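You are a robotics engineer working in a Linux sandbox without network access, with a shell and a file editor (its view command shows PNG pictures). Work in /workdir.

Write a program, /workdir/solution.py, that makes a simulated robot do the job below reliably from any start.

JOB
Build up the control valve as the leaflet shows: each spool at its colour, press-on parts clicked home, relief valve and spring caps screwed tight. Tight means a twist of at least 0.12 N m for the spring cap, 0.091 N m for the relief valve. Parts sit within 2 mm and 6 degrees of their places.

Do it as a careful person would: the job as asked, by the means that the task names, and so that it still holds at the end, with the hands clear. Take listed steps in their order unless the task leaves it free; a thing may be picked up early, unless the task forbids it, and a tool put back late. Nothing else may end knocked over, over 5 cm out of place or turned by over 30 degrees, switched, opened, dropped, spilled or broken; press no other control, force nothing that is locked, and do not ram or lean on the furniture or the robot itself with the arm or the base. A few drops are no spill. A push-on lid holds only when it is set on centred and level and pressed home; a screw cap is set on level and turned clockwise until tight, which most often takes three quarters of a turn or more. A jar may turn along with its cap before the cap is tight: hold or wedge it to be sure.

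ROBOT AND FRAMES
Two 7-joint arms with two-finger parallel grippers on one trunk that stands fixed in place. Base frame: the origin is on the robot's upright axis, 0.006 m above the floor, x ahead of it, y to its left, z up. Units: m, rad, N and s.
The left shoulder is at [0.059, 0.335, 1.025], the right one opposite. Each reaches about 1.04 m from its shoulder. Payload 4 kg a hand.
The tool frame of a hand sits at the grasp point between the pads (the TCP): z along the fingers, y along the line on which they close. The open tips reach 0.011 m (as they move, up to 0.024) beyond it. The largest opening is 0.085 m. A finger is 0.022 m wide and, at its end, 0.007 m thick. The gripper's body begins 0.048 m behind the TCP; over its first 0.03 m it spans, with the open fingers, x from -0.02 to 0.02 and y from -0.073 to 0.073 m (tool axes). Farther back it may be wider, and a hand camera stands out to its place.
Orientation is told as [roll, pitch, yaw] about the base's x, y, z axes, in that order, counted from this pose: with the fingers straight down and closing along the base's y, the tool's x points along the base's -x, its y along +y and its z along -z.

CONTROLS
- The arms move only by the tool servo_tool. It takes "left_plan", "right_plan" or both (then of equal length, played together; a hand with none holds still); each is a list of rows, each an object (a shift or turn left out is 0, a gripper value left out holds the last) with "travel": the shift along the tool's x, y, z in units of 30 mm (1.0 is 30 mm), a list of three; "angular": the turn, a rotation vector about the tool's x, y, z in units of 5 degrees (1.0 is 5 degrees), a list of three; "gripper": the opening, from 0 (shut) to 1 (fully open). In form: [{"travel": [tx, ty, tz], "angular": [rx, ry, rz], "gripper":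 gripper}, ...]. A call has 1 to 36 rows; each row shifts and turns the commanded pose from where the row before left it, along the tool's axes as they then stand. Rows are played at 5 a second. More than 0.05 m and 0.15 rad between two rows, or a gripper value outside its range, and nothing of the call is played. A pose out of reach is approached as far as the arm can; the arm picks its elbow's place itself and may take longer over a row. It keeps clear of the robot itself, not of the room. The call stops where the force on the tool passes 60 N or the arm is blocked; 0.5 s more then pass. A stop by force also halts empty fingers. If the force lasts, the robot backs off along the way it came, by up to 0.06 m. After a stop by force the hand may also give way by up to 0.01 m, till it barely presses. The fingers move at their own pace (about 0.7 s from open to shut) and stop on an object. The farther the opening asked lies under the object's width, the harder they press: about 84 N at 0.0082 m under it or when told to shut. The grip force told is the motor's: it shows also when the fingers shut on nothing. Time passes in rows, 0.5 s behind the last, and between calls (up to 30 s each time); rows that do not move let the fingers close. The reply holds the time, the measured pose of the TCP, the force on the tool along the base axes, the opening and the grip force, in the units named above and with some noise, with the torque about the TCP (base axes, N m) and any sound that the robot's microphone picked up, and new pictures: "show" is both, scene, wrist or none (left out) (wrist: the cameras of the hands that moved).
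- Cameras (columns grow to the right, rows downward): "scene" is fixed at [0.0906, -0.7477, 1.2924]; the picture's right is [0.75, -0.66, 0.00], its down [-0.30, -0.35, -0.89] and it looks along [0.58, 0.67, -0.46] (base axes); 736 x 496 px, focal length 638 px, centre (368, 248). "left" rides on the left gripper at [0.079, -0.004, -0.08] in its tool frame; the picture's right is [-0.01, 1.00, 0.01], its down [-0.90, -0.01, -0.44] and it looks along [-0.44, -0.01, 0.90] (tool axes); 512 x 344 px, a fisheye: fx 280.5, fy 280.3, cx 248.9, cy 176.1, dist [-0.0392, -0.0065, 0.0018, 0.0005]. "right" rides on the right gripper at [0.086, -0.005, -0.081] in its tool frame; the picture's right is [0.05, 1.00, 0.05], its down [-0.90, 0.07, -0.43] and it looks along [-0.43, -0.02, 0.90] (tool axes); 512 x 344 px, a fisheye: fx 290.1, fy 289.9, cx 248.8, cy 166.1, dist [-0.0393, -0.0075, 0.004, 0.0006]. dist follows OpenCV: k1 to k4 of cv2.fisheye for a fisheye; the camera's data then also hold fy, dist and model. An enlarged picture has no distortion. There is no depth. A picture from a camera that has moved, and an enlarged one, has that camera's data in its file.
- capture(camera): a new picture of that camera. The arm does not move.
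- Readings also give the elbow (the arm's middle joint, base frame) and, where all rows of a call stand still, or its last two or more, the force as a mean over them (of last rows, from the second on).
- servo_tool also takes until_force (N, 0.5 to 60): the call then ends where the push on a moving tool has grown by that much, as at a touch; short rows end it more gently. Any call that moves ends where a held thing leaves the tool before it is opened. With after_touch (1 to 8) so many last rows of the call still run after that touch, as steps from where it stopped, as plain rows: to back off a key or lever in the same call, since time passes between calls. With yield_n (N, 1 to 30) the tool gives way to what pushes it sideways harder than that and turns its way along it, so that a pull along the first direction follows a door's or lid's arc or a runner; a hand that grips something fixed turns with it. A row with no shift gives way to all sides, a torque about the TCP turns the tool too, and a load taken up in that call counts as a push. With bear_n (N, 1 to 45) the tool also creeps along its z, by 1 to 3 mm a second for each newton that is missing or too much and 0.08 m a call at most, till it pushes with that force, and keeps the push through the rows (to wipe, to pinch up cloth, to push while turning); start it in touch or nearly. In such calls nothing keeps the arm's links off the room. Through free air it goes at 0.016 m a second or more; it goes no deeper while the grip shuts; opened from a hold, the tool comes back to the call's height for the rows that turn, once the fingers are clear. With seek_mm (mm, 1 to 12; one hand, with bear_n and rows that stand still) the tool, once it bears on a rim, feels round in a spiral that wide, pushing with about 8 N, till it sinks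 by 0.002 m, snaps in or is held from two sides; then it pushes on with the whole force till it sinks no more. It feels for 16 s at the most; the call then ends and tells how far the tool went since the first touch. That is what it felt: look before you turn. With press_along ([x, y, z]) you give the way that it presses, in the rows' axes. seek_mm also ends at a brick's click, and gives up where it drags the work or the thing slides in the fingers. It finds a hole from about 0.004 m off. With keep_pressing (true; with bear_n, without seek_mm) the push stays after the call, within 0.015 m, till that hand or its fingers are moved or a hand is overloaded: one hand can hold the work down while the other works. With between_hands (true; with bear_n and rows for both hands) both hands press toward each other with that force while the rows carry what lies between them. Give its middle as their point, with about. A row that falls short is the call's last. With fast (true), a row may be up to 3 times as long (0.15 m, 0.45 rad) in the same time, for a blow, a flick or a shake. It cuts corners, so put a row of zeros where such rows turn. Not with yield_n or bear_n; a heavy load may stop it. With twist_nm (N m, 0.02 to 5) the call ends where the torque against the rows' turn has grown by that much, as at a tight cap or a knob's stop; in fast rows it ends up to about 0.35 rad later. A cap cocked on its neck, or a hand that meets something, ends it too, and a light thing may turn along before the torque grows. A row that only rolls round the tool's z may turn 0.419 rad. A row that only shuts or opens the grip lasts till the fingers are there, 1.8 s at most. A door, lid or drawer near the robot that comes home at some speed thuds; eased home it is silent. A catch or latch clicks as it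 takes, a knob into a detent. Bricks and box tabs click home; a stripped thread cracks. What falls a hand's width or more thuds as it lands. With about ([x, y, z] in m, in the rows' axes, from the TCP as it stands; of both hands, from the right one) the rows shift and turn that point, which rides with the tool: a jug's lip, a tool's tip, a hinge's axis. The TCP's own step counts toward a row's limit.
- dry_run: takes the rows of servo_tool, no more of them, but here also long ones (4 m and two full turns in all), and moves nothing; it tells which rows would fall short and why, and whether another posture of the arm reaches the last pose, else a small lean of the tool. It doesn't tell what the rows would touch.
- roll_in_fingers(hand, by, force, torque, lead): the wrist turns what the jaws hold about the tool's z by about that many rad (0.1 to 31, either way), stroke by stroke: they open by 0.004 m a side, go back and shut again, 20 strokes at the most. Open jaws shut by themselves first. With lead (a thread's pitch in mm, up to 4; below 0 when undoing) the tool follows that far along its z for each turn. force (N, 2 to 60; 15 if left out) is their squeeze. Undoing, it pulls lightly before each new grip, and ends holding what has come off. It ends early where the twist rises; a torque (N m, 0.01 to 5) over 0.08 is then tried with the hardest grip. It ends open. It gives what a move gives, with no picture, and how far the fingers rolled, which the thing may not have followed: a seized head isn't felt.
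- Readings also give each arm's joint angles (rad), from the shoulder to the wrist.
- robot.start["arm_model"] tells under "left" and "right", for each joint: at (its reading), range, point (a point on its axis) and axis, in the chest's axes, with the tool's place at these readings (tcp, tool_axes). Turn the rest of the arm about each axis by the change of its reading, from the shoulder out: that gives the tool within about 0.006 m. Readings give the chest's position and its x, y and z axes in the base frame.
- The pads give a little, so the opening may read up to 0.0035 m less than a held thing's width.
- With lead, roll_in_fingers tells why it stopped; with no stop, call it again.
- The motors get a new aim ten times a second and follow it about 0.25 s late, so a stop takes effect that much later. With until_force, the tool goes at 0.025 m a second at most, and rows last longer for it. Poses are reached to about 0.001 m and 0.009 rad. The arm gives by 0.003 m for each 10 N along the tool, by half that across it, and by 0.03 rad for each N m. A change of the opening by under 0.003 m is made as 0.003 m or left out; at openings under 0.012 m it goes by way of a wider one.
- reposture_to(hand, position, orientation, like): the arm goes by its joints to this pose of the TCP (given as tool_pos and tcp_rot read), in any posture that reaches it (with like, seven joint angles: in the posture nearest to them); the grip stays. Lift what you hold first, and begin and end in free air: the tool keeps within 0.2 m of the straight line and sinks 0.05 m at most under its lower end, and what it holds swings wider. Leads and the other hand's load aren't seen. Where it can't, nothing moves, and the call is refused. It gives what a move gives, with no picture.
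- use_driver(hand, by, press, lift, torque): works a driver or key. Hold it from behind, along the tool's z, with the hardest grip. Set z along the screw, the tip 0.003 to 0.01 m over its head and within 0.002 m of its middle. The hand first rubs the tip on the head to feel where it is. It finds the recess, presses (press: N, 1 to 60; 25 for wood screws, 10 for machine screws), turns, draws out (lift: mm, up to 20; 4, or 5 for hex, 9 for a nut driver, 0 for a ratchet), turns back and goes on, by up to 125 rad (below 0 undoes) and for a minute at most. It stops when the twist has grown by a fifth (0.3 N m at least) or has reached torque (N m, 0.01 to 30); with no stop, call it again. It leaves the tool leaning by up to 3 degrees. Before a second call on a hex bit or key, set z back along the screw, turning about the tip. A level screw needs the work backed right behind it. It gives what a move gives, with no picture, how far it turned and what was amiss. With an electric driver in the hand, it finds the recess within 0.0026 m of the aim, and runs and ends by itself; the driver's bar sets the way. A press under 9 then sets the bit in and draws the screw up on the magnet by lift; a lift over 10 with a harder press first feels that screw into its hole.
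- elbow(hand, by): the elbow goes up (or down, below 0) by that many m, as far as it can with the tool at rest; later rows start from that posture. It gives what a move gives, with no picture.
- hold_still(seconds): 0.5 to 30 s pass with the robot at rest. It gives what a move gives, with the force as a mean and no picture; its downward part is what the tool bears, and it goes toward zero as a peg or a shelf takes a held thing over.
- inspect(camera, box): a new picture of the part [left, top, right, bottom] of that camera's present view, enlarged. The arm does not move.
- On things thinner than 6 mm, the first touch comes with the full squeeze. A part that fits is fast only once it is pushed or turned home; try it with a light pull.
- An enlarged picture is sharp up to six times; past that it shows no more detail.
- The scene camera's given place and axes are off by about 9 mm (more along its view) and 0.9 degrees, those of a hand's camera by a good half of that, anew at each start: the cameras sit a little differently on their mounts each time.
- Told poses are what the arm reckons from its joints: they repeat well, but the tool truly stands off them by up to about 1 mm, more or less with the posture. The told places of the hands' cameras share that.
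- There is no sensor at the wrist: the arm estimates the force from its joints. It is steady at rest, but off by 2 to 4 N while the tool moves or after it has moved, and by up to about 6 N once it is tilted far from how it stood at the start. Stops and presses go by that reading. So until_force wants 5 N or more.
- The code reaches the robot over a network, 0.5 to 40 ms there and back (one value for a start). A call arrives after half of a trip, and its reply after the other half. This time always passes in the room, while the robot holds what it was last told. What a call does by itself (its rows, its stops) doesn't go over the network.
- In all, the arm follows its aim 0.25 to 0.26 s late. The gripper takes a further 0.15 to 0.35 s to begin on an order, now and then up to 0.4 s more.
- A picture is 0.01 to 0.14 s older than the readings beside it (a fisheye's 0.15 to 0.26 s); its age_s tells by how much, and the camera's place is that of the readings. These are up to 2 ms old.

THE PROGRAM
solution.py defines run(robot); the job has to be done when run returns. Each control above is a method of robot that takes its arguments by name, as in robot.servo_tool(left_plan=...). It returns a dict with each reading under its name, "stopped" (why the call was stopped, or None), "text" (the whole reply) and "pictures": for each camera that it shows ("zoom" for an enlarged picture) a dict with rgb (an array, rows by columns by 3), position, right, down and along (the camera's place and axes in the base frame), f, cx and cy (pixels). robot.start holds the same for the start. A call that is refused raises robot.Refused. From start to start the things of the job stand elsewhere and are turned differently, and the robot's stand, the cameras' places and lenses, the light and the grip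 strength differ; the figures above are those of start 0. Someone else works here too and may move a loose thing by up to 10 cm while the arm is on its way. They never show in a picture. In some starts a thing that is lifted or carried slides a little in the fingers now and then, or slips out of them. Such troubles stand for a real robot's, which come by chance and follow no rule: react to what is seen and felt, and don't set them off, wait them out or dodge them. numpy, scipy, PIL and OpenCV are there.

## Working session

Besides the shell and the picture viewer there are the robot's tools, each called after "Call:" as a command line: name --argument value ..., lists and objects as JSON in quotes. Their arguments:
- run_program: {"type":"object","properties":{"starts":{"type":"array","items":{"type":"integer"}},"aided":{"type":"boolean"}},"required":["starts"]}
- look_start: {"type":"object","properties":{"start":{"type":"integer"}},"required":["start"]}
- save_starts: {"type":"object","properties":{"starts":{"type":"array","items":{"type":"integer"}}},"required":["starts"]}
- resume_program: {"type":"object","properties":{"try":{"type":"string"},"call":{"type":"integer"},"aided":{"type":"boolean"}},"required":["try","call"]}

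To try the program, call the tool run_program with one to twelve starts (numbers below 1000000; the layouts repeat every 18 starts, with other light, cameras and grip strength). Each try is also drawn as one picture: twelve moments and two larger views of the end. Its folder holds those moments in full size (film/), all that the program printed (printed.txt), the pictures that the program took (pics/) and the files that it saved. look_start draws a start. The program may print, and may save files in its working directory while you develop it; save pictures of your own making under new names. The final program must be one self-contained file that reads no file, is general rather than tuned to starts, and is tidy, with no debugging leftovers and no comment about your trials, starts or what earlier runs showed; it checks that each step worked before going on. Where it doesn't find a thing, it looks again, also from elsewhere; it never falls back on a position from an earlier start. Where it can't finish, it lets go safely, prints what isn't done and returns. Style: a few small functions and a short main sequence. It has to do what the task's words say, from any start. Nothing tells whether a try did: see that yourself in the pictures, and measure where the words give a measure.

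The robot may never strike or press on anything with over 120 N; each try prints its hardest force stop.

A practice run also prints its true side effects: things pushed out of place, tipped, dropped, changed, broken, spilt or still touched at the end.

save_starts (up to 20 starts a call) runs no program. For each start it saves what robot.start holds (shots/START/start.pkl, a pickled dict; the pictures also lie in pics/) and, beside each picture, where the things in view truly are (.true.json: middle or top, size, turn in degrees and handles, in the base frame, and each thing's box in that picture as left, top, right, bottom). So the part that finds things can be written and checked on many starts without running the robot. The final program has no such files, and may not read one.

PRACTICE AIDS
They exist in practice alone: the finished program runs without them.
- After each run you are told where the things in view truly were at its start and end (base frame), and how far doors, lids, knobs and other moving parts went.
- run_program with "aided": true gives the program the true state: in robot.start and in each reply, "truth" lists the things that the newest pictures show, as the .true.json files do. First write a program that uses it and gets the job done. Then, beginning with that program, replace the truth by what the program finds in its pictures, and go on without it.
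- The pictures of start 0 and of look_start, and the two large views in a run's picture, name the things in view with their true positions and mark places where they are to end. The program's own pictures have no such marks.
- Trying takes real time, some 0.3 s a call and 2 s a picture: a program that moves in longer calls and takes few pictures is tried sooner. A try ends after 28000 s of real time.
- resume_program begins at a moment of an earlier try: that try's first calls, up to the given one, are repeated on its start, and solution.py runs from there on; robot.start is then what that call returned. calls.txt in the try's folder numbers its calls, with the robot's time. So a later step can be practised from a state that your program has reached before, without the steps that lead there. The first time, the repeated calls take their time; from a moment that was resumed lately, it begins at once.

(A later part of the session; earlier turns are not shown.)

```bash
cd /workdir; cat src/d_valve.py src/e_parts.py src/f_bench.py
```

```text
# ---------------------------------------------------------------- the valve body

BORES = np.array([[0, 58.0, 0], [0, 0, 0], [0, -58.0, 0]])
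MARKS = BORES + [-34.5, 0, 0]
PORTS = np.array([[-33.5, 87.0, 0], [-33.5, -29.0, 0]])
RELIEF_PORT = np.array([0, 116.0, 0])
LANDMARKS = np.vstack([MARKS, PORTS, RELIEF_PORT])
HOLE_RADII = (9.1, 9.1, 10.2)
MARK_HALF = 9.0


@dataclass
class Body:
    """The top face: origin at the middle bore, x away from the marks, y toward the relief port."""
    origin: np.ndarray
    yaw: float
    mm: float

    def at(self, local):
        return self.origin + self.mm * Rotation.from_euler("z", self.yaw).apply(
            np.reshape(local, (-1, 3))).reshape(np.shape(local))

    def solids(self):
        boxes = [[(-55, 24), (-87, 143), (-105, 0)], [(-58, 32), (-110, 166), (-105, -92)]]
        boss = np.vstack([15.5 * CIRCLE, 15.5 * CIRCLE + 8.5 * UP])
        return [self.at(corners(box)) for box in boxes] + [self.at(bore + boss) for bore in BORES]


def body_likeness(view, body):
    """How much darker the holes are than the grey paint round them."""
    ring = np.array([heading(a) for a in np.arange(8) * TURN / 8])
    holes = LANDMARKS[3:, None]
    if not view.shows(body.at(LANDMARKS)).all():
        return 0.0
    inside = np.median(view.colours(body.at(holes + 4 * ring))[..., 2], 1)
    around = np.median(view.colours(body.at(holes + 15 * ring)), 1)
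    if hsv(around)[1].max() > 0.33:
        return 0.0
    return np.min(1 - inside / (around[:, 2] + 1))


def spot_body(views, z=0.84):
    """A first guess of the body, from its three colour marks in a row."""
    grid = level_grid(np.arange(0.3, 0.9, 0.001), np.arange(-0.45, 0.45, 0.001), z)
    guesses = []
    for view in views:
        shown = view.shows(grid)
        patches = [[(name, grid[int(round(v)), int(round(u))]) for (u, v), _ in
                    blobs(ndimage.binary_opening(mask & shown, iterations=2), 80, 700)]
                   for name, mask in paints(view.colours(grid)).items()]
        for (first, a), (second, b) in itertools.permutations(sum(patches, []), 2):
            for i, j in ((0, 1), (1, 2), (0, 2)):
                mm = np.linalg.norm(a - b) / (BORES[i, 1] - BORES[j, 1])
                if first != second and 0.00085 < mm < 0.0012:
                    body = Body(np.zeros(3), np.arctan2(b[0] - a[0], a[1] - b[1]), mm)
                    body.origin = a - body.at(MARKS[i] - [8, 0, 0])
                    guesses.append((body_likeness(view, body), body))
    likeness, body = max(guesses, key=lambda guess: guess[0], default=(0, None))
    return body if likeness > 0.4 else None


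def landmark_outline(index):
    """Points on a landmark's edge, from the landmark, and their outward normals."""
    if index >= len(MARKS):
        normals = np.array([heading(a) for a in np.arange(48) * TURN / 48])
        return normals * HOLE_RADII[index - len(MARKS)], normals
    run = np.linspace(-1, 1, 12)[:, None]
    points = [run * [0, 6, 0], run * [4, 0, 0] + [-7, MARK_HALF, 0], run * [4, 0, 0] + [-7, -MARK_HALF, 0]]
    return np.vstack(points), np.repeat([[1.0, 0, 0], [0, 1, 0], [0, -1, 0]], 12, 0)


def find_landmark(view, body, index, doubt):
    """The pixel of a mark's back edge or a hole's middle, if it lies within `doubt` mm."""
    edge, normals = landmark_outline(index)
    middle = LANDMARKS[index]
    paint = np.median(view.colours(body.at(level_grid(np.arange(-6, 19, 2), np.arange(-20, 21, 2), 0) + middle)), (0, 1))
    steps = np.arange(-doubt, doubt + 0.1, 0.75)
    shifts = level_grid(steps, steps, 0).reshape(-1, 1, 3)

    def unlike(offset):
        seen = view.colours(body.at(middle + shifts + edge + offset * normals))
        return np.minimum(np.linalg.norm(seen - paint, axis=-1) / np.linalg.norm(paint), 0.4).mean(1)

    contrast = unlike(-1.5) + unlike(-3) - unlike(0.7) - unlike(2.2)
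    middle = middle + shifts[np.argmax(contrast), 0]
    if contrast.max() < 0.3 or not view.shows(body.at(middle + edge + 2 * normals)).all():
        return None
    depth = np.arange(2.5, -2.5, -0.05)
    seen = view.colours(body.at(middle + edge[:, None] + normals[:, None] * depth[:, None]))
    slope = np.linalg.norm(ndimage.gaussian_filter1d(seen, 3, axis=1, order=1), axis=-1)
    peaks = (slope >= ndimage.maximum_filter1d(slope, 9, axis=1)) & (slope > 0.25 * slope.max(1, keepdims=True))
    offsets = depth[np.argmax(peaks, 1)]
    design = np.c_[normals[:, :2], np.ones(len(edge))]
    fit = least_squares(lambda x: design @ x - offsets, np.zeros(3), loss="cauchy", f_scale=0.15)
    if np.median(np.abs(fit.fun)) > 0.3:
        return None
    return view.pixels(body.at(middle + [*fit.x[:2], 0]))


def adjust(views, body, doubt, top=None):
    """Fits the body and the camera's mount to the landmarks seen, and to the height felt."""
    sightings = [(view, index, find_landmark(view, body, index, doubt))
                 for view in views for index in range(len(LANDMARKS))]
    sightings = [sighting for sighting in sightings if sighting[2] is not None]
    if len(sightings) < 12:
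        raise Trouble("the valve body's marks and holes do not show")

    def misfit(x):
        places = Body(x[:3], x[3], x[4] / 1000).at(LANDMARKS)
        for view in views:
            view.correct(x[5:])
        errors = [view.pixels(places[index]) - pixel for view, index, pixel in sightings]
        return np.r_[np.ravel(errors), x[5:8] / 0.01, x[8:] / 0.02, 0 if top is None else (x[2] - top) / 0.0003]

    first = np.r_[body.origin, body.yaw, body.mm * 1000, np.zeros(6)]
    fit = least_squares(misfit, first, loss="soft_l1", x_scale=0.001)
    x = fit.x
    log('adjust', len(sightings), 'rms', np.sqrt(np.mean(fit.fun[:-7] ** 2)).round(2), 'max', np.abs(fit.fun).max().round(2), x[:5], x[5:] * 1000)  #DBG
    return Body(x[:3], x[3], x[4] / 1000), x[5:]


# ---------------------------------------------------------------- the loose parts

@dataclass(frozen=True)
class Kind:
    """A round part. Its profile, from the foot up, and its further edges are (height, radius) pairs."""
    name: str
    tint: str
    profile: tuple
    grip: tuple             # the heights between which the pads take it
    rings: tuple = ()
    knurl: tuple = ()       # heights at which a knurl tells its top
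    squeeze: float = 0.0035

    @property
    def length(self):
        return self.profile[-1][0]

    @property
    def radius(self):
        return max(radius for _, radius in self.profile)

    def radius_at(self, heights):
        return np.interp(heights, *zip(*self.profile), left=0, right=0)


PLUG = Kind("port plug", "pale", ((0, 7.8), (8.2, 8.2), (8.2, 10.9), (10.4, 10.9), (10.4, 7), (22.2, 7), (23, 6.2)),
            grip=(13.5, 22.2))
RELIEF = Kind("relief valve", "grey", ((0, 7), (22, 7), (22, 9), (33.6, 9), (33.6, 13.4), (47.6, 13.4), (47.6, 5), (64, 5)),
              grip=(37, 47.6), squeeze=0.0045)
TAMPER = Kind("tamper cap", "orange", ((0, 8.9), (18.6, 8.9), (20, 7.5)), grip=(6, 18.6), rings=((0, 5.3), (14.8, 8.9)))
SEAL = Kind("seal", "green", ((0, 11.8), (10, 11.8)), grip=(4, 10), rings=((0, 8.3), (10, 8.3)))
SPOOL = Kind("spool", "grey", ((0, 7.5), (91.8, 7.5), (91.8, 10.3), (97.8, 10.3), (97.8, 5.9), (131, 5.9), (132, 4.9)),
             grip=(104, 131), squeeze=0.008)
SPRING = Kind("spring", "dark", ((0, 8.5), (1, 9), (24.8, 9), (25.8, 8.5)), grip=(10, 24.8), rings=((0, 6.9), (25.8, 6.9)))
RETAINER = Kind("retainer", "amber", ((0, 9.9), (11.3, 9.9), (12.1, 9.2)), grip=(3, 11.3), rings=((0, 6.2),))
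CAP = Kind("spring cap", "grey", ((0, 18.4), (60, 18.4), (61.4, 17)), grip=(30, 60), rings=((0, 15.6), (57.3, 18.4)),
           knurl=(45, 48, 51, 54), squeeze=0.008)
KINDS = PLUG, RELIEF, TAMPER, SEAL, SPOOL, SPRING, RETAINER, CAP


@dataclass(eq=False)
class Part:
    """`axis` points from the part's foot to its top; `mm` is the length of one mm of its kind."""
    kind: Kind
    middle: np.ndarray
    axis: np.ndarray
    mm: float
    colour: str = ""
    likeness: float = 1.0

    def along(self, height):
        return self.middle + self.axis * (height - self.kind.length / 2) * self.mm

    def frame(self, toward):
        front = unit(toward - (toward @ self.axis) * self.axis)
        return np.array([front, np.cross(self.axis, front), self.axis])

    def ring(self, height, radius):
        return self.along(height) + radius * self.mm * CIRCLE @ self.frame(np.eye(3)[np.argmin(abs(self.axis))])

    def solids(self):
        return [np.vstack(pair) for pair in itertools.pairwise(self.ring(*step) for step in self.kind.profile)]

    def resting(self, spot, axis):
        """The same part as it would rest on that spot."""
        rise = self.kind.length / 2 if abs(axis[2]) > 0.5 else self.kind.radius
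        return replace(self, middle=spot + rise * self.mm * UP, axis=axis)

    def outline(self, eye):
        """Points on the edges that show from `eye`, and the edges' directions there."""
        frame = self.frame(eye - self.middle)
        eye = frame @ (eye - self.along(0)) / self.mm
        kind = self.kind
        points = [CIRCLE * radius + z * UP for z, radius in kind.profile + kind.rings]
        runs = [np.cross(UP, CIRCLE)] * len(points)
        heights = np.arange(0.7, kind.length - 1, 1.5)
        radii = kind.radius_at(heights)
        forward = np.minimum(radii / eye[0], 1)
        points += [np.c_[radii * forward, side * radii * np.sqrt(1 - forward ** 2), heights] for side in (-1, 1)]
        runs += [np.tile(UP, (len(line), 1)) for line in points[len(runs):]]
        points, runs = np.vstack(points), np.vstack(runs)
        rays = points + (eye - points) / np.linalg.norm(eye) * np.geomspace(0.6, 60, 14)[:, None, None]
        hidden = np.any(np.hypot(rays[..., 0], rays[..., 1]) < kind.radius_at(rays[..., 2]) - 0.1, 0)
        return self.along(0) + self.mm * points[~hidden] @ frame, runs[~hidden] @ frame


def fit_edges(views, part, ground, shifts=np.eye(3)[:2], span=0.004):
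    """Shifts the part, and turns it if it lies, till its edges are those of the pictures; also tells how well."""
    spin = UP * (abs(part.axis[2]) < 0.5)
    steps = np.array(list(itertools.product((0, -1, 1, -2, 2), repeat=len(shifts) + int(spin[2]))))
    lever = max(part.kind.length / 2, part.kind.radius) * part.mm
    for step in span / 2 ** np.arange(1, np.log2(span / 0.0001)):
        moves = step * steps[:, :len(shifts)] @ np.array(shifts)
        turns = Rotation.from_rotvec(step / lever * steps[:, -1:] * spin).as_matrix()
        strengths = []
        for view in views:
            points, runs = part.outline(view.place)
            shown = view.shows(points) & ~ground.hides(points, view.place)
            points = (points[shown] - part.middle) @ turns.transpose(0, 2, 1) + part.middle + moves[:, None]
            strengths.append(view.edges(points, runs[shown] @ turns.transpose(0, 2, 1), 0.5 * step))
        strengths = np.hstack(strengths)
        best = np.argmax(strengths.sum(1))
        part = replace(part, middle=part.middle + moves[best], axis=turns[best] @ part.axis)
    return part, strengths[best].sum() / (len(strengths[best]) + 10)


def fit_tint(views, part, span):
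    """Shifts the part to where its tint fills its outline and ends there; also tells how well."""
    half = int((span + np.hypot(part.kind.length / 2, part.kind.radius) * part.mm * 1.3) / CELL) + 3
    line = np.arange(-half, half + 1) * CELL
    grid = level_grid(line, line, 0) + part.middle
    corners, scores = np.vstack(part.solids()), 0
    for view in views:
        rays = corners - view.place
        shadow = view.place + rays * (part.middle[2] - view.place[2]) / rays[:, 2:]
        inside = np.float32(filled(grid.shape[:2], [(shadow - grid[0, 0])[:, 1::-1] / CELL]))
        core, rim = cv2.erode(inside, None), cv2.dilate(inside, None) - inside
        tint = np.where(view.shows(grid), view.within(view.tints[part.kind.tint], grid), 0.3)
        scores = scores + cv2.filter2D(tint, -1, core / core.sum() - rim / rim.sum()) / len(views)
    scores[np.linalg.norm(grid - part.middle, axis=-1) > span] = -1
    best = np.unravel_index(np.argmax(cv2.blur(scores, (3, 3))), scores.shape)
    return replace(part, middle=grid[best]), scores[best]


def marking(views, part):
    """From -1 to 1: whether the part's knurl shows where it should."""
    found = []
    for view, height in itertools.product(views, part.kind.knurl):
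        points = part.ring(height, part.kind.radius)
        facing = (points - part.along(height)) / (part.kind.radius * part.mm)
        shown = view.shows(points) & (facing @ unit(view.place - part.along(height)) > 0.3)
        found += list(view.detail(points)[shown])
    return np.tanh(np.log(np.mean(found) / 0.009 + 0.01)) if len(found) > 10 else 0.0


def paint_at(views, points):
    """The spool colour that these points have, if any."""
    seen = np.vstack([view.colours(points)[view.shows(points)] for view in views] + [np.zeros(3)])
    count, name = max((mask.sum(), name) for name, mask in paints(seen).items())
    return name if count > 0.2 * len(seen) else ""


def identify(views, spot, mm, ground, kinds):
    """The part that rests at this spot, on whichever face, or None."""
    near = level_grid(np.arange(-5, 6) * CELL, np.arange(-5, 6) * CELL, 0.008) + spot
    views = [view for view in views if view.shows(spot) and not ground.hides(near[5], view.place)[5]]
    found = []
    for kind in kinds:
        if not any(view.within(view.tints[kind.tint], near).mean() > 0.2 for view in views):
            continue
        part, span = Part(kind, spot, UP, mm), max(0.008, 0.3 * kind.length * mm)
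        lying = [fit_tint(views, part.resting(spot, axis), span) for axis in CIRCLE[:20:1 if kind.length > 30 else 2]]
        for part, fill in (fit_tint(views, part.resting(spot, UP), span), max(lying, key=lambda fit: fit[1])):
            for way in ((1,) if kind in (SEAL, SPRING) else (1, -1)) * int(fill > 0.25):
                fitted, edges = fit_edges(views, replace(part, axis=way * part.axis), ground)
                found.append((edges + 0.3 * fill + 0.06 * marking(views, fitted) + 0.02 * fitted.axis[2], fitted))
    log('identify', spot[:2], len(views), *[f"| {f[1].kind.name} {f[1].axis[2]:.0f} {f[0]:.2f}" for f in sorted(found, key=lambda f: -f[0])[:3]])  #DBG
    score, part = max(found, key=lambda fit: fit[0], default=(0, None))
    if score < 0.55:
        return None
    return replace(part, likeness=score, colour=paint_at(views, part.ring(95, 9)) if part.kind is SPOOL else "")


# ---------------------------------------------------------------- the bench

MAP_X, MAP_Y = np.arange(0.1, 1.15, CELL), np.arange(-0.75, 0.75, CELL)
RACK = np.array([(-100, 100), (-22, 22), (0, 69)])
SLOTS = np.outer([-1.5, -0.5, 0.5, 1.5], [49.85, 0, 0])


def cells(points):
    return (points[..., :2] - [MAP_X[0], MAP_Y[0]]) / CELL


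class Ground:
    """A map of heights."""

    def __init__(self, heights, solids=()):
        tops = np.zeros((len(MAP_X), len(MAP_Y)), np.float32)
        for solid in sorted(solids, key=lambda solid: solid[:, 2].max()):
            cv2.fillConvexPoly(tops, cv2.convexHull(np.int32(cells(solid)[:, ::-1] * 16)), solid[:, 2].max(), shift=4)
        self.heights = np.maximum(tops, np.float32(heights))

    def under(self, points):
        i, j = np.moveaxis(np.int64(cells(points) + 0.5), -1, 0)
        return self.heights[i.clip(0, len(MAP_X) - 1), j.clip(0, len(MAP_Y) - 1)]

    def clearance(self, points):
        return np.min(points[..., 2] - self.under(points))

    def widened(self, margin):
        size = 2 * round(margin / CELL) + 1
        return Ground(cv2.dilate(self.heights, cv2.getStructuringElement(cv2.MORPH_ELLIPSE, (size, size))))

    def hides(self, points, eye):
        rays = points + (eye - points) * np.linspace(0.005, 0.5, 30)[:, None, None]
        return np.any(rays[..., 2] < self.under(rays) - 0.002, 0)


def share(views, tint, z, solids=()):
    """For each cell of the map at that height: in what share of the pictures it has this tint; NaN if in none."""
    grid, seen, tinted = level_grid(MAP_X, MAP_Y, z), 0, 0
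    for view in views:
        free = view.free & ~ndimage.binary_dilation(view.cover(solids), iterations=2)
        state = view.within(free * (1 + np.uint8(view.tints[tint])), grid)
        seen, tinted = seen + (state > 0), tinted + (state > 1)
    return tinted / np.where(seen, seen, np.nan)


def find_rack(light, table, mm):
    """The rack, by its top in a map of what is light."""
    fits = []
    for yaw in np.radians(np.arange(0, 180, 2)):
        outline = Body(np.zeros(3), yaw, mm).at(corners(RACK))[:, 1::-1] / CELL + 70
        inside = np.float32(filled((141, 141), [outline]))
        rim = cv2.dilate(inside, None, iterations=4) - inside
        inside -= cv2.erode(inside, None, iterations=5)
        _, score, _, (j, i) = cv2.minMaxLoc(cv2.filter2D(light, -1, inside / inside.sum() - 1.2 * rim / rim.sum()))
        fits.append((score, yaw, MAP_X[i], MAP_Y[j]))
    score, yaw, x, y = max(fits)
    log('rack', np.array([score, yaw, x, y]))  #DBG
    if score < 0.25:
        raise Trouble("the rack does not show")
    return Body(np.array([x, y, table]), yaw, mm)


def racked(views, slot, mm, ground):
    """The spool or relief valve that stands in this slot, or None."""
    spool, as_spool = fit_edges(views, Part(SPOOL, slot + 70.2 * mm * UP, UP, mm), ground)
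    valve, as_valve = fit_edges(views, Part(RELIEF, slot + 74 * mm * UP, UP, mm), ground)
    spool.colour = paint_at(views, np.vstack([spool.ring(97.8, 8.5), spool.ring(95, 9.5)]))
    log('slot', spool.colour, round(as_spool, 2), round(as_valve, 2), (spool.middle - slot)[:2], (valve.middle - slot)[:2])  #DBG
    if spool.colour and as_spool > max(as_valve, 0.25):
        return spool
    return valve if as_valve > 0.3 else None


def hull(mask):
    return filled(mask.shape, [np.argwhere(mask)[:, ::-1]])


def furniture(covered):
    """Heights of the large things: the leaflet leans back from its foot, the others stand upright."""
    heights = np.zeros(covered.shape)
    for _, mask in blobs(covered, 250, np.inf):
        mask = hull(mask)
        depth = ndimage.maximum_filter1d(np.cumsum(mask, 0), 41, axis=1) * CELL
        heights = np.maximum(heights, mask * (np.minimum(2.3 * depth, 0.27) if mask.sum() > 4000 else 0.27))
    return heights


class Bench:
    """What is known of the bench: the fixed things, the loose parts and the parts already fitted."""

    def __init__(self, body):
        self.body, self.mm = body, body.mm
        self.table = body.origin[2] - 105 * body.mm
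        self.loose, self.fitted = [], []

    def chart(self, views, kinds):
        """Maps it all anew from pictures taken from high above, looking for parts of these kinds."""
        wood = share(views, "wood", self.table) > 0.5
        self.top = ndimage.binary_erosion(hull(max((mask for _, mask in blobs(wood, 500, np.inf)), key=np.sum)), iterations=2)
        light = np.nan_to_num(share(views, "light", self.table + RACK[2, 1] * self.mm), nan=1)
        rack = find_rack(np.float32(np.where(self.top, light, 1)), self.table, self.mm)
        self.blocks = self.body.solids() + [rack.at(corners(RACK))]
        self.fixed = Ground(self.table, self.blocks)
        self.loose = list(filter(None, (racked(views, slot, self.mm, self.fixed) for slot in rack.at(SLOTS))))
        for limit in (0.25, 0.45, 0.7):
            missing = [kind for kind in KINDS if kinds.count(kind) > sum(part.kind is kind for part in self.loose)]
            for (j, i), _ in blobs(self.covered(views, limit), 20, 2000):
                part = identify(views, np.array([MAP_X[round(i)], MAP_Y[round(j)], self.table]), self.mm, self.fixed, missing)
                if part and all(np.linalg.norm(part.middle - other.middle) > 0.012 for other in self.loose):
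                    self.loose.append(part)
            best = sorted(self.loose, key=lambda part: -part.likeness)
            self.loose = [part for kind in KINDS for part in [part for part in best if part.kind is kind][:kinds.count(kind)]]
        self.scenery = Ground(self.table + furniture(self.covered(views, 0.25)), self.blocks)

    def covered(self, views, limit):
        """Where something not yet known covers the bench top."""
        known = self.blocks + [solid for part in self.loose + self.fitted for solid in part.solids()]
        mask = self.top & (share(views, "wood", self.table + 0.005, known) < limit)
        mask = ndimage.binary_opening(ndimage.binary_fill_holes(ndimage.binary_closing(mask)), iterations=2)
        for _, large in blobs(mask, 4000, np.inf):
            mask |= np.maximum.accumulate(large)
        return mask

    def ground(self, without=()):
        """The heights of everything but these parts."""
        parts = [part for part in self.loose + self.fitted if part not in without]
        return Ground(self.scenery.heights, [solid for part in parts for solid in part.solids()])

    def rise(self, part):
        """How far the part has to be lifted to be free of the rack or body that it stands in."""
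        return max(0.015, self.fixed.under(part.middle) - part.along(0)[2] + 0.02)

    def free_spots(self, without):
        """The roomiest spot in each of several parts of the bench top."""
        room = ndimage.distance_transform_edt(self.top & (self.ground(without).heights < self.table + 0.002)) * CELL
        grid = level_grid(MAP_X, MAP_Y, self.table)
        for x, y in ((0.46, -0.08), (0.46, 0.08), (0.55, -0.25), (0.55, 0.25), (0.66, -0.42), (0.66, 0.42)):
            merit = np.minimum(room, 0.1) - 3 * np.linalg.norm(grid - [x, y, self.table], axis=-1) ** 2 - (room < 0.04)
            yield grid.reshape(-1, 3)[np.argmax(merit)]
```

```bash
cd /workdir; cat src/g_plan.py src/h_seat.py src/i_look.py; cat dev/sum.py dev/log.sh dev/pics.py dev/build.sh dev/sub.py
```

```text
# ---------------------------------------------------------------- choosing grasps and ways

RELAY = 3.0     # the cost of setting a part down and taking it anew


@dataclass(frozen=True, eq=False)
class Hold:
    """How a part sits in the fingers: its middle and axis in the tool's axes."""
    middle: np.ndarray
    axis: np.ndarray
    lean: float
    width: float
    cost: float


@dataclass
class Grasp:
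    """A way for a hand to take a part where it is, or to leave it there from `fall` above."""
    part: Part
    hand: Hand
    hold: Hold
    yaw: float
    tilt: float
    opening: float
    fall: float
    cost: float

    def pose(self, lift=0.0):
        angles = tilted(self.yaw, self.tilt)
        return self.hand.pose(self.part.middle - attitude(angles) @ self.hold.middle + (self.fall + lift) * UP, angles)


@functools.cache
def holds(kind, mm):
    """Holds across the part at every lean, with the pads' corners clear of the bench, and holds end to end."""
    (low, high), length, radius = np.array(kind.grip) * mm, kind.length * mm, kind.radius * mm
    found = []
    for lean in np.radians(np.arange(-175, 181, 5)):
        axis = np.array([np.sin(lean), 0, -np.cos(lean)])
        way = 1 if axis[2] < 0.01 else -1
        sine, _, cosine = abs(axis)
        outward = np.array([np.copysign(cosine, way * axis[0]), 0, sine])
        width = 2 * mm * kind.radius_at(kind.length / 2 + way * (np.mean(kind.grip) - kind.length / 2))
        centred = min(0.008, (high - low) / 2) * sine + PAD * cosine
        shifted = (centred - 0.005, centred + 0.005) if sine < 0.2 else (min(centred, radius - 0.0025),)
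        for beyond in {centred, *shifted}:
            spare = 2 * PAD * cosine - beyond
            corner = min(low, high - 0.005 - (spare * sine / cosine if spare > 0 else -spare * cosine / sine))
            middle = outward * (PAD * cosine - beyond) + way * axis * (length / 2 - corner - PAD * sine)
            found.append(Hold(middle + tip_length(width) * UP, axis, lean, width, 200 * abs(centred - beyond)))
        if kind not in (SPOOL, RELIEF):
            middle = (tip_length(length) - radius / 3) * UP
            found += [Hold(middle, np.array([0, side, 0]), lean, length, 2.0) for side in (-1, 1)]
    return found


def margins(ground):
    return [ground.widened(margin) for margin in (0.002, 0.006, 0.014)]


def better(grasp, known):
    rival = known.get((grasp.hand, grasp.hold))
    return grasp.cost < (rival.cost if rival else np.inf)


def grasps(hands, part, grounds, floor, rise, easy_tilt=0.6):
    """For each hand and hold, the best grasp at which the hand has room and can rise straight up."""
    best = {}
    count = 24 if abs(part.axis[2]) > 0.9 else 4
    for yaw in np.arctan2(part.axis[1], part.axis[0]) + np.arange(count) * TURN / count:
        ahead, aside = heading(yaw) @ part.axis, heading(yaw + np.pi / 2) @ part.axis
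        pitch = np.arctan2(ahead, part.axis[2] + abs(aside))
        for hold in holds(part.kind, part.mm):
            tilt = wrap(hold.lean + pitch)
            if abs(aside - hold.axis[1]) > 0.05 or not -0.7 < tilt < 1.1:
                continue
            axes = attitude(tilted(yaw, tilt))
            place = part.middle - axes @ hold.middle
            fall = max(0, floor + 0.0015 - place[2] - np.min(hand_points(hold.width) @ axes[2]))
            for slack, cost in ((0.016, 0), (0.008, 0.7)):
                opening = min(hold.width + slack, OPEN)
                points = place + fall * UP + hand_points(opening) @ axes.T
                tight, snug, roomy = (ground.clearance(points) - 0.001 for ground in grounds)
                if tight < 0 or fall > 0.007:
                    continue
                cost += hold.cost + (tilt / easy_tilt) ** 2 + 2.5 * (snug < 0) + 0.6 * (roomy < 0) + 400 * fall
                for hand in hands:
                    strain = hand.strain(place + rise * UP, axes) + hand.strain(place, axes)
                    grasp = Grasp(part, hand, hold, yaw, tilt, opening, fall, cost + strain / 2 + 0.05 * abs(yaw % TURN - hand.aim[1][0]))
                    if better(grasp, best) and (roomy > 0 or all(
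                            grounds[0].clearance(points + grasp.pose(lift)[0] - place) > 0 for lift in (0.06, 0.09, 0.12))):
                        best[hand, hold] = grasp
                if roomy >= 0:
                    break
    return best


def cheapest(sources, goals):
    """The cost and the two grasps of the best move from one of these sources to one of these goals."""
    pairs = [(take.cost + goal[key].cost, take, goal[key]) for source, goal in itertools.product(sources, goals)
             for key, take in source.items() if key in goal and not take.fall]
    return min(pairs, key=lambda pair: pair[0], default=(np.inf, None, None))


def takes(bench, hands, part):
    return grasps(hands, part, margins(bench.ground([part])), bench.table, bench.rise(part))


def rests(bench, hands, part):
    """The grasps at free spots of the bench, for each way in which the part could rest there."""
    grounds = margins(bench.ground([part]))
    axes = [UP] * (part.kind not in (SPOOL, RELIEF)) + list(CIRCLE[::5]) * int(part.axis[2] < 0.9)
    return [grasps(hands, part.resting(spot, axis), grounds, bench.table, 0.03)
            for spot in bench.free_spots([part]) for axis in axes]


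def next_move(bench, hands, parts, seat):
    """How to take which of these parts and where to leave it: in its seat, or at a rest on the way there."""
    leaves = grasps(hands, seat.part(bench.body, seat.rest), margins(bench.ground(seat.stack(bench))), 0, seat.rise(bench), 0.35)
    sources = [takes(bench, hands, part) for part in parts]
    move = cheapest(sources, [leaves])
    if move[0] > RELAY + 0.5:
        for relay in rests(bench, hands, min(parts, key=lambda part: part.axis[2])) * 3:
            to_go = RELAY + cheapest([relay], [leaves])[0]
            for key, grasp in relay.items():
                grasp = replace(grasp, cost=grasp.cost + to_go)
                if better(grasp, leaves):
                    leaves[key] = grasp
        move = cheapest(sources, [leaves])
    if move[0] == np.inf:
        raise Trouble("no hand can take it there")
    log('MOVE', parts[0].kind.name, move[1].hand.side, f'cost {move[0]:.1f} lean {np.degrees(move[1].hold.lean):.0f} hc {move[1].hold.cost:.1f}', *[f'| {g.part.middle.round(3)} ax {g.part.axis.round(1)} yaw {g.yaw % TURN:.2f} tilt {np.degrees(g.tilt):.0f} c {g.cost:.1f} fall {g.fall*1000:.0f} open {(g.opening-g.hold.width)*1000:.0f}' for g in move[1:]])  #DBG
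    return move[1:]


def vantage(bench, grasp):
    """A pose above the grasp, raised or turned as far as it takes for the camera to see the part."""
    hand, part, ground = grasp.hand, grasp.part, bench.ground([grasp.part])
    tight, choices = bench.ground().widened(0.002), [(2.0, grasp.pose(0.07))]
    for lift, turn in itertools.product((0.07, 0.13, 0.2), (0, -0.8, 0.8, -1.6, 1.6, -2.4, 2.4)):
        place, angles = hand.pose(grasp.pose()[0] + lift * UP, tilted(grasp.yaw + turn, np.clip(grasp.tilt, -0.36, 0.36)))
        axes = attitude(angles)
        if hand.strain(place, axes) < np.inf and tight.clearance(place + hand_points(grasp.opening) @ axes.T) > 0.005:
            hidden = ground.hides(part.ring(part.kind.grip[0], part.kind.radius), place + axes @ hand.camera_place).mean()
            choices.append((hidden + lift + 0.1 * abs(turn), (place, angles)))
    return min(choices, key=lambda choice: choice[0])[1]


def free_yaws(hand, place, width, ground):
    """The longest run of yaws through which the upright hand can turn at this place."""
    yaws = hand.easy_yaw(place) + np.linspace(-2.4, 2.4, 49)
    runs, _ = ndimage.label([hand.strain(place, axes) < np.inf and ground.clearance(place + hand_points(width) @ axes.T) > 0
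                             for axes in map(attitude, map(tilted, yaws))])
    return yaws[runs == np.argmax(np.bincount(runs, minlength=2)[1:]) + 1]


def clear_way(hand, goal, points, ground):
    """The lowest way on which these points of the tool keep well clear: up and across, then down to the goal."""
    def raised(pose, level):
        return np.maximum(pose[0], [-1, -1, level]), pose[1]

    def line(start, end, *steps):
        return [hand.within_reach(*pose) for pose in between(start, end, *steps)]

    roomy = ground.widened(0.014)
    for level in np.arange(min(hand.aim[0][2], goal[0][2]), 1.25, 0.01):
        start, end = raised(hand.aim, level), raised(goal, level)
        up = line(hand.aim, start, 0.025)
        if all(roomy.clearance(place + points @ attitude(angles).T) > 0.012 for place, angles in up[-1:] + line(start, end, 0.01, 0.07)):
            return up + up[-1:] + line(start, end), line(end, goal, 0.025)
    raise Trouble("there is no clear way")


# ---------------------------------------------------------------- the leaflet

@dataclass
class Seat:
    """A part's place on the body, and the heights of its foot where it enters, is let go and is home."""
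    kind: Kind
    where: np.ndarray
    entry: float
    rest: float
    home: float
    clicks: bool = False
    twist: float = 0.0
    colour: str = ""
    turned: float = 0.0     # how far its part has been screwed in

    def __str__(self):
        return f"{self.colour} {self.kind.name}".strip()

    def part(self, body, foot):
        return Part(self.kind, body.at(self.where + (foot + self.kind.length / 2) * UP), UP, body.mm, self.colour)

    def stack(self, bench):
        """The parts already fitted at the same place."""
        return [part for part in bench.fitted if np.linalg.norm((part.middle - bench.body.at(self.where))[:2]) < 0.01]

    def rise(self, bench):
        """How far above its rest the part has to come in from."""
        return bench.ground().under(bench.body.at(self.where)) - bench.body.at(self.rest * UP)[2] + 0.013


def leaflet(colours):
    """The seats in the leaflet's order; `colours` are those of the bores' marks."""
    bores, colours = BORES[::-1], colours[::-1]
    return [*(Seat(PLUG, port, 0, -7, -8.2, clicks=True) for port in PORTS[::-1]),
            Seat(RELIEF, RELIEF_PORT, 0, -28.3, -33.6, twist=0.091),
            Seat(TAMPER, RELIEF_PORT, 30.2, 15.3, 14.1, clicks=True),
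            *(Seat(SEAL, bore, 8.5, 7, 0, clicks=True) for bore in bores),
            *(Seat(SPOOL, bore, 10, -81.8, -81.8, colour=colour) for bore, colour in zip(bores, colours)),
            *(Seat(SPRING, bore, 50.2, 16, 16) for bore in bores),
            *(Seat(RETAINER, bore, 50.2, 43.2, 42, clicks=True) for bore in bores),
            *(Seat(CAP, bore, 8.5, 5.7, 0.3, twist=0.12) for bore in bores[[1, 0, 2]])]


# ---------------------------------------------------------------- looking round

def overlook(hand, x, y):
    """A wide picture of the bench from high above this point."""
    eye = np.array([x, y, 1.19])
    angles = tilted(hand.easy_yaw(eye), 0.3)
    hand.go(eye - attitude(angles) @ hand.camera_place, angles, width=OPEN)
    return hand.picture(eye - 0.45 * UP, 0.3)


def find_body(hand):
    for x, y in ((0.6, 0), (0.62, -0.12), (0.55, 0.08), (0.7, -0.05), (0.48, -0.05), (0.55, -0.25)):
        body = spot_body([overlook(hand, x, y)])
        if body:
            return body
    raise Trouble("the valve body does not show")


def calibrate(hand, body):
    """Measures the body and the camera's mount from five sides and by a touch; returns the marks' colours."""
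    middle, views = body.at([-20, 29, 0]), []
    for spin, aside, height in ((2.2, 0, 0.08), (1.1, -0.08, 0.18), (0, 0, 0.08), (-1.1, 0.08, 0.18), (-2.2, 0, 0.12)):
        yaw = hand.easy_yaw(middle) - hand.sign * spin
        hand.go(middle + 0.04 * heading(yaw) + aside * heading(yaw - hand.sign * np.pi / 2) + height * UP, tilted(yaw))
        views.append(hand.picture(middle, 0.13))
    for doubt in (15, 6, 3):
        body, hand.mount = adjust(views, body, doubt)
    spot = min(body.at([[-30, 29, 0], [-28, 126, 0]]), key=lambda spot: np.linalg.norm(spot - hand.shoulder))
    hand.go(spot + 0.09 * UP, tilted(body.yaw - hand.sign * np.pi / 2), width=0)
    hand.go(spot + 0.045 * UP)
    touched, top = hand.lower(spot), hand.place[2] - tip_length(0)
    hand.go(spot + 0.2 * UP, width=OPEN)
    if not touched:
        raise Trouble("the valve body is not where it seemed to be")
    hand.body, hand.mount = adjust(views, body, 3, top)
    patches = hand.body.at(MARKS[:, None] + 4 * CIRCLE - [7, 0, 0])
    hues = hsv(np.median([view.colours(patches) for view in views], (0, 2)))[0]
    return [("red", "yellow", "blue")[rank] for rank in np.argsort(np.argsort((hues + 60) % 360))]


def measure_valve(hands):
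    """The body as both hands find it, and the colours of its marks."""
    for attempt in reversed(range(3)):
        try:
            body = find_body(hands[0])
            for hand in hands:
                colours = calibrate(hand, body)
                hand.go(*hand.parking)
                body = hand.body
            log('colours', colours)  #DBG
            other = hands[0].body
            return Body((body.origin + other.origin) / 2, (body.yaw + other.yaw) / 2, (body.mm + other.mm) / 2), colours
        except Trouble:
            log('TROUBLE in calibration', sys.exc_info()[1])  #DBG
            for hand in hands:
                hand.go(np.r_[hand.place[:2], 1.06], width=OPEN)
                hand.go(*hand.parking)
            if not attempt:
                raise


import sys,re
for d in sys.argv[1:]:
    out=''; print('##',d)
    for l in open(d+'/log.txt'):
        m=re.match(r'#(\d+) (\d+)s (.*)',l)
        if not m: continue
        n,t,x=m.groups()
        if x.startswith('====='): out+=f"|{x.split()[-1][:4]}#{n} "
        elif x.startswith('TROUBLE'): out+=f"\n  !!#{n} {x[8:]}: "
        elif x.startswith('set down'): out+='d'+x.split()[2]+('' if 'True' in x else 'N')+' '
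        elif x.startswith('felt'): out+='f'+x.split()[1]+('c' if 'True' in x else '')+' '
        elif x.startswith('TIGHT'): out+='T'+x.split()[-1]+f'({tw}) '
        elif x.startswith('wring'): tw=x.split('twist ')[1].split()[0]
        elif x.startswith('[press 8'): out+='SEEK '
        elif x.startswith('make room'): out+='ROOM '
        elif x.startswith('VERIFY'): out+='\n'+x.strip()
        elif x.startswith('carried in'):
            v=[float(a) for a in x.split('[')[1].split(']')[0].split()]
            if sum(a*a for a in v)>9: out+=f'OFF#{n}{[round(a) for a in v]} '
        elif x.startswith('NOTE'): out+='<'+x[5:60]+'> '
        elif x.startswith('BENCH'): out+=x.split(']')[0].replace(', ','')+'] '
        elif 'crack' in x or 'thud' in x or 'heard: pop' in x: out+=f"HEARD#{n}:"+x.split('heard:')[1][:12]+' '
    print(out,f'END {t}s')
#!/bin/bash
# log.sh RUN lo hi [width]
awk -v lo=$2 -v hi=$3 '{n=substr($1,2)+0; if(n>=lo&&n<=hi) print}' $1/log.txt | sed -e 's/stopped in row \([0-9]*\) ([a-z]* hand): /STOP\1 /; s/; the commanded pose.*//; s/the force on the tool changed by as much as was asked/force/; s/the [a-z]* tool went since the first touch/went/; s/  */ /g; s/\[ /[/g' | cut -c1-${4:-220}
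import sys,glob; sys.path.insert(0,'/workdir/dev')
from mont import mont
fs=[]
for a in sys.argv[1:]:
    if '_start' in a: d='/workdir/runs/'+a.split('/')[-1]+'/'
    elif a=='end': fs+=glob.glob(d+'s*_end.png')
    else:
        c=sorted(glob.glob(d+'[cs][0-9]*.png'),key=lambda f:abs(int(f.split('/')[-1][1:5])-int(a))); fs.append(c[0])
n=len(fs); cols=n if n<=3 else 3 if n<=6 else 4
mont(fs,'/workdir/tmp/m.png',cols,min(450,1300//cols),min(450,1300//cols))
#!/bin/bash
# build.sh [extra file] : debug build
cd /workdir; cat src/*.py $1 > solution.py; python3 -m py_compile solution.py
def sub(f,a,b):
    f='/workdir/src/'+f; s=open(f).read(); assert s.count(a)==1,(f,a,s.count(a)); open(f,'w').write(s.replace(a,b))
```

```bash
cd /workdir; ls runs | tail -20; python3 dev/sum.py runs/026_*; ls runs/026_start15 | head -20; cat runs/026_start15/printed.txt | tail
```

```text
021_start10
021_start11
021_start12
021_start2
021_start3
021_start5
021_start7
021_start8
022_start3
023_start3
024_start4
025_start0
025_start2
025_start3
026_start13
026_start14
026_start15
026_start16
026_start3
026_start9
## runs/026_start13
|plug#36 BENCH [21133333] d0.5 f0.4c |plug#73 d0.4 f0.2c |valv#92 d-0.8 T19.5(0.96) f-0.5 |cap#138 SEEK d-0.5 f0.4c |seal#158 d-3.0 f-0.0c |seal#177 OFF#187[4, -1, 0] d-2.8 f0.1c |seal#196 HEARD#206: thud stoppe HEARD#206: thud stoppe 
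  !!#206 seal it slipped out of the fingers: BENCH [00013333] d-2.8 f-0.2c |spoo#245 
  !!#250 red spool it is no longer where it was: BENCH [00003333] d0.1 |spoo#283 d0.1 |spoo#296 d0.2 |spri#309 d0.5 |spri#324 d1.4 |spri#337 d0.6 |reta#350 d0.8 f0.5c |reta#367 d0.8 f0.6c |reta#384 d-2.4 f0.5c |cap#401 d0.2 
  !!#423 spring cap it slipped out of the fingers: BENCH [00000003] d-1.8 T19.7(0.87) f-0.3 |cap#512 d1.4 d-0.8 T19.6(0.76) f-0.0 |cap#579 d0.8 SEEK d1.2 T19.7(0.72) f-0.0 
VERIFY 0.7 0.7 -0.2 0.3 -0.0 -0.0 -0.0 0.5 0.5 0.5 0.3 0.3 0.3 0.5 0.5 0.5 999.0! 999.0! 999.0! END 1371s
## runs/026_start14
|plug#38 BENCH [21133333] d0.3 f0.2c |plug#73 d0.5 f0.1c |valv#90 d-0.3 T19.5(1.16) f-0.3 |cap#162 d0.4 f-0.1c |seal#182 d-1.1 f0.1c |seal#201 d-1.7 f-0.2c |seal#220 d-2.2 f-0.1c |spoo#241 d-0.4 |spoo#256 d0.3 |spoo#271 SEEK d0.1 |spri#286 d0.6 |spri#301 d0.5 |spri#314 d0.5 |reta#327 d0.6 f0.2c |reta#346 d0.7 f-0.1c |reta#365 d0.7 f-0.0c |cap#384 d-1.4 T19.5(1.21) f0.0 |cap#433 d-0.1 T19.4(1.50) f-0.2 |cap#485 d-0.1 d-0.3 T19.5(0.90) f0.1 
VERIFY 0.7 0.7 -0.7 -0.2 0.0 0.0 0.0 -0.1 -0.1 -0.1 0.2 0.2 0.2 -0.1 -0.1 -0.1 999.0! 999.0! 999.0! END 1131s
## runs/026_start15
|plug#37 BENCH [21133333] d0.1 f-0.0c |plug#72 d-0.7 f0.3c |valv#91 d-1.0 T21.5(0.60) f-0.4 |cap#231 d0.3 f-0.5c |seal#249 d-3.1 f-0.5c |seal#267 d-2.0 f0.5c |seal#283 
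  !!#289 seal it slipped out of the fingers: BENCH [00013333] OFF#319[5, 0, 1] d0.4 f-0.4c |spoo#328 d2.0 |spoo#341 d1.4 |spoo#354 d-0.1 |spri#369 d0.2 |spri#384 d-0.5 |spri#397 d0.7 |reta#410 d0.2 f-0.2c |reta#428 d0.4 f-0.2c |reta#447 d-1.1 f-0.2c |cap#469 OFF#482[-5, 1, 4] d-2.0 
  !!#686 spring cap its thread does not take: BENCH [00000002] T22.0(0.63) f-0.5 |cap#747 d-0.6 T22.5(0.64) f-0.5 |cap#925 d0.1 d-0.4 T21.5(0.64) f-0.5 
VERIFY 0.2 0.2 -0.8 -0.0 -0.5 -0.5 -0.5 -0.3 -0.3 -0.3 0.1 0.1 0.1 -0.4 -0.4 -0.4 999.0! 999.0! 999.0! END 1912s
## runs/026_start16
|plug#37 BENCH [21133333] d-1.1 f0.3c |plug#71 d0.4 f-0.0c |valv#88 d-0.2 T21.9(0.68) f-0.1 |cap#158 d0.3 f-0.2c |seal#180 d-2.6 f0.1c |seal#200 d-1.8 f-0.1c |seal#218 d-0.8 f-0.1c |spoo#236 SEEK d0.4 |spoo#253 SEEK d0.2 |spoo#268 d0.1 |spri#281 d0.3 |spri#296 d0.3 |spri#309 d0.6 |reta#324 d-0.8 f0.7c |reta#342 d-0.6 f0.7c |reta#358 d-0.8 f0.6c |cap#374 d0.2 T21.9(0.65) f-0.1 |cap#429 d-1.1 d0.2 T21.9(0.73) f0.1 |cap#515 d0.3 SEEK d1.4 T21.8(0.65) f0.2 
VERIFY 0.2 0.2 -0.1 0.2 0.6 0.6 0.6 0.5 0.5 0.5 0.6 0.6 0.6 0.2 0.2 0.2 999.0! 999.0! 999.0! END 1252s
## runs/026_start3
|plug#38 BENCH [21133333] d0.6 f0.0c |plug#75 d0.3 f0.0c |valv#94 d0.2 T22.2(0.69) f-0.0 |cap#164 d0.3 f-0.0c |seal#183 d-2.5 f0.1c |seal#200 d-2.2 f-0.3c |seal#218 d-2.5 f0.2c |spoo#234 d0.3 |spoo#249 d0.3 |spoo#262 d-0.2 |spri#275 d0.2 |spri#290 d-0.2 |spri#303 d-0.5 |reta#316 d0.2 f0.3c |reta#335 d0.3 f0.4c |reta#353 d1.1 f0.2c |cap#371 d0.1 T22.2(0.87) f-0.4 |cap#423 d0.6 T22.2(0.86) f-0.3 |cap#475 d-0.3 d0.3 T22.2(0.91) f-0.3 
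VERIFY 0.5 0.5 -0.5 0.4 -0.2 -0.2 -0.2! -0.1 -0.1 -0.1 0.6 0.6 0.6 0.2 0.2 0.2 -0.6 -0.6! -0.6! END 1124s
## runs/026_start9
|plug#36 BENCH [21133333] d-0.6 f-0.1c |plug#70 d-0.8 f0.1c |valv#88 
  !!#96 relief valve it slipped out of the fingers: BENCH [01133333] d-1.4 T17.3(1.03) f0.1 |cap#166 d0.0 f-0.2c |seal#183 d-2.3 f-0.3c |seal#203 d-2.4 f-0.4c |seal#221 d-2.9 f-0.7c |spoo#241 d0.1 |spoo#254 d-0.1 |spoo#267 d-0.0 |spri#280 d1.5 |spri#295 d0.1 |spri#310 d1.2 |reta#323 d1.1 f-0.4c |reta#343 d1.3 f-0.3c |reta#361 d2.1 f-0.1c |cap#378 d0.5 OFF#402[4, 1, -2] d-0.4 T17.1(1.29) f-0.3 |cap#445 d0.5 d-1.0 T17.1(0.86) f-0.3 |cap#508 d0.6 d-2.2 T17.1(1.20) f-0.2 
VERIFY 0.7 0.7 -0.6 0.7 0.1 0.1 0.1 0.0 0.0 0.0 0.1 0.1 0.1 0.8 0.8 0.8 999.0! 999.0! 999.0! END 1208s
bench0.pkl
bench1.pkl
bench2.pkl
c0007.pkl
c0007.png
c0009.pkl
c0009.png
c0011.pkl
c0011.png
c0013.pkl
c0013.png
c0015.pkl
c0015.png
c0017.pkl
c0017.png
c0024.pkl
c0024.png
c0026.pkl
c0026.png
c0028.pkl
seal: it slipped out of the fingers
spring cap: its thread does not take
The valve is built up.
```

```bash
cd /workdir; grep -n -i "60 N\|limit\|passed\|blocked\|overload" runs/026_start15/log.txt | cut -c1-420 | head; grep -c . runs/026_start15/calls.txt; head -5 runs/026_start15/calls.txt | cut -c1-200
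```

```text
218:#328 601s [HEARD] r p=[ 0.6202 -0.1229  0.8758] a=[ 2.614 -0.006 -0.014] F=[-1.5 -0.8  2. ] Tz=-0.19 w=0.0 gf=34.0 heard: snap stops so far: 1, the hardest at 60 N stopped in row 6 (right hand): the force on the tool passed its limit at 60 N (the readings are from after the stop); the commanded pose is now the measured one
219:#328 601s [press 35 None] r p=[ 0.6202 -0.1229  0.8758] a=[ 2.614 -0.006 -0.014] F=[-1.5 -0.8  2. ] Tz=-0.19 w=0.0 gf=34.0 heard: snap stops so far: 1, the hardest at 60 N stopped in row 6 (right hand): the force on the tool passed its limit at 60 N (the readings are from after the stop); the commanded pose is now the measured one
226:#333 613s [lower 0.8715] r p=[0.6419 0.1109 0.8709] a=[ 3.667  0.091 -0.153] F=[-0.5 -0.8 -0.3] Tz=-0.09 w=0.028 gf=0.1 stops so far: 1, the hardest at 60 N
227:#334 614s [gripped 0.0120 off [-0.4417 -0.     -0.7087]] r p=[0.6419 0.1109 0.8708] a=[ 3.667  0.091 -0.153] F=[-0.7 -0.9 -0.3] Tz=-0.08 w=0.012 gf=32.5 stops so far: 1, the hardest at 60 N
231:#340 627s [lower 0.8808] r p=[ 0.6265 -0.2405  0.8918] a=[ 3.667  0.083 -0.152] F=[-2.2  0.4 -2.6] Tz=-0.28 w=0.012 gf=31.6 stops so far: 1, the hardest at 60 N stopped in row 24 (right hand): the force on the tool changed by as much as was asked; the commanded pose now lies on the row's line, as far along as the tool got
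238:#346 640s [lower 0.8720] r p=[0.6406 0.1608 0.8721] a=[ 3.662  0.131 -0.225] F=[0.7 1.6 0.3] Tz=-0.16 w=0.0285 gf=0.2 stops so far: 1, the hardest at 60 N
239:#347 641s [gripped 0.0120 off [-0.0587 -0.      0.072 ]] r p=[0.6405 0.161  0.8727] a=[ 3.662  0.132 -0.226] F=[0.9 1.6 0.7] Tz=-0.25 w=0.012 gf=29.5 stops so far: 1, the hardest at 60 N
243:#353 655s [lower 0.8820] r p=[ 0.6189 -0.1831  0.8924] a=[ 3.664  0.132 -0.224] F=[-3.   0.9  0.2] Tz=-0.04 w=0.012 gf=29.0 stops so far: 1, the hardest at 60 N stopped in row 24 (right hand): the force on the tool changed by as much as was asked; the commanded pose now lies on the row's line, as far along as the tool got
250:#361 674s [lower 0.8715] l p=[0.6447 0.2173 0.8713] a=[ 2.1   -0.153 -0.087] F=[0.2 0.3 1.4] Tz=-0.04 w=0.028 gf=0.0 stops so far: 1, the hardest at 60 N
251:#362 675s [gripped 0.0120 off [ 0.2705  0.     -0.1796]] l p=[0.6448 0.2173 0.8715] a=[ 2.1   -0.153 -0.087] F=[0.1 0.3 1.5] Tz=-0.05 w=0.012 gf=31.5 stops so far: 1, the hardest at 60 N
1104
1 0.0 s capture
2 0.1 s capture
3 4.4 s reposture_to
4 7.6 s reposture_to
5 12.1 s servo_tool
```

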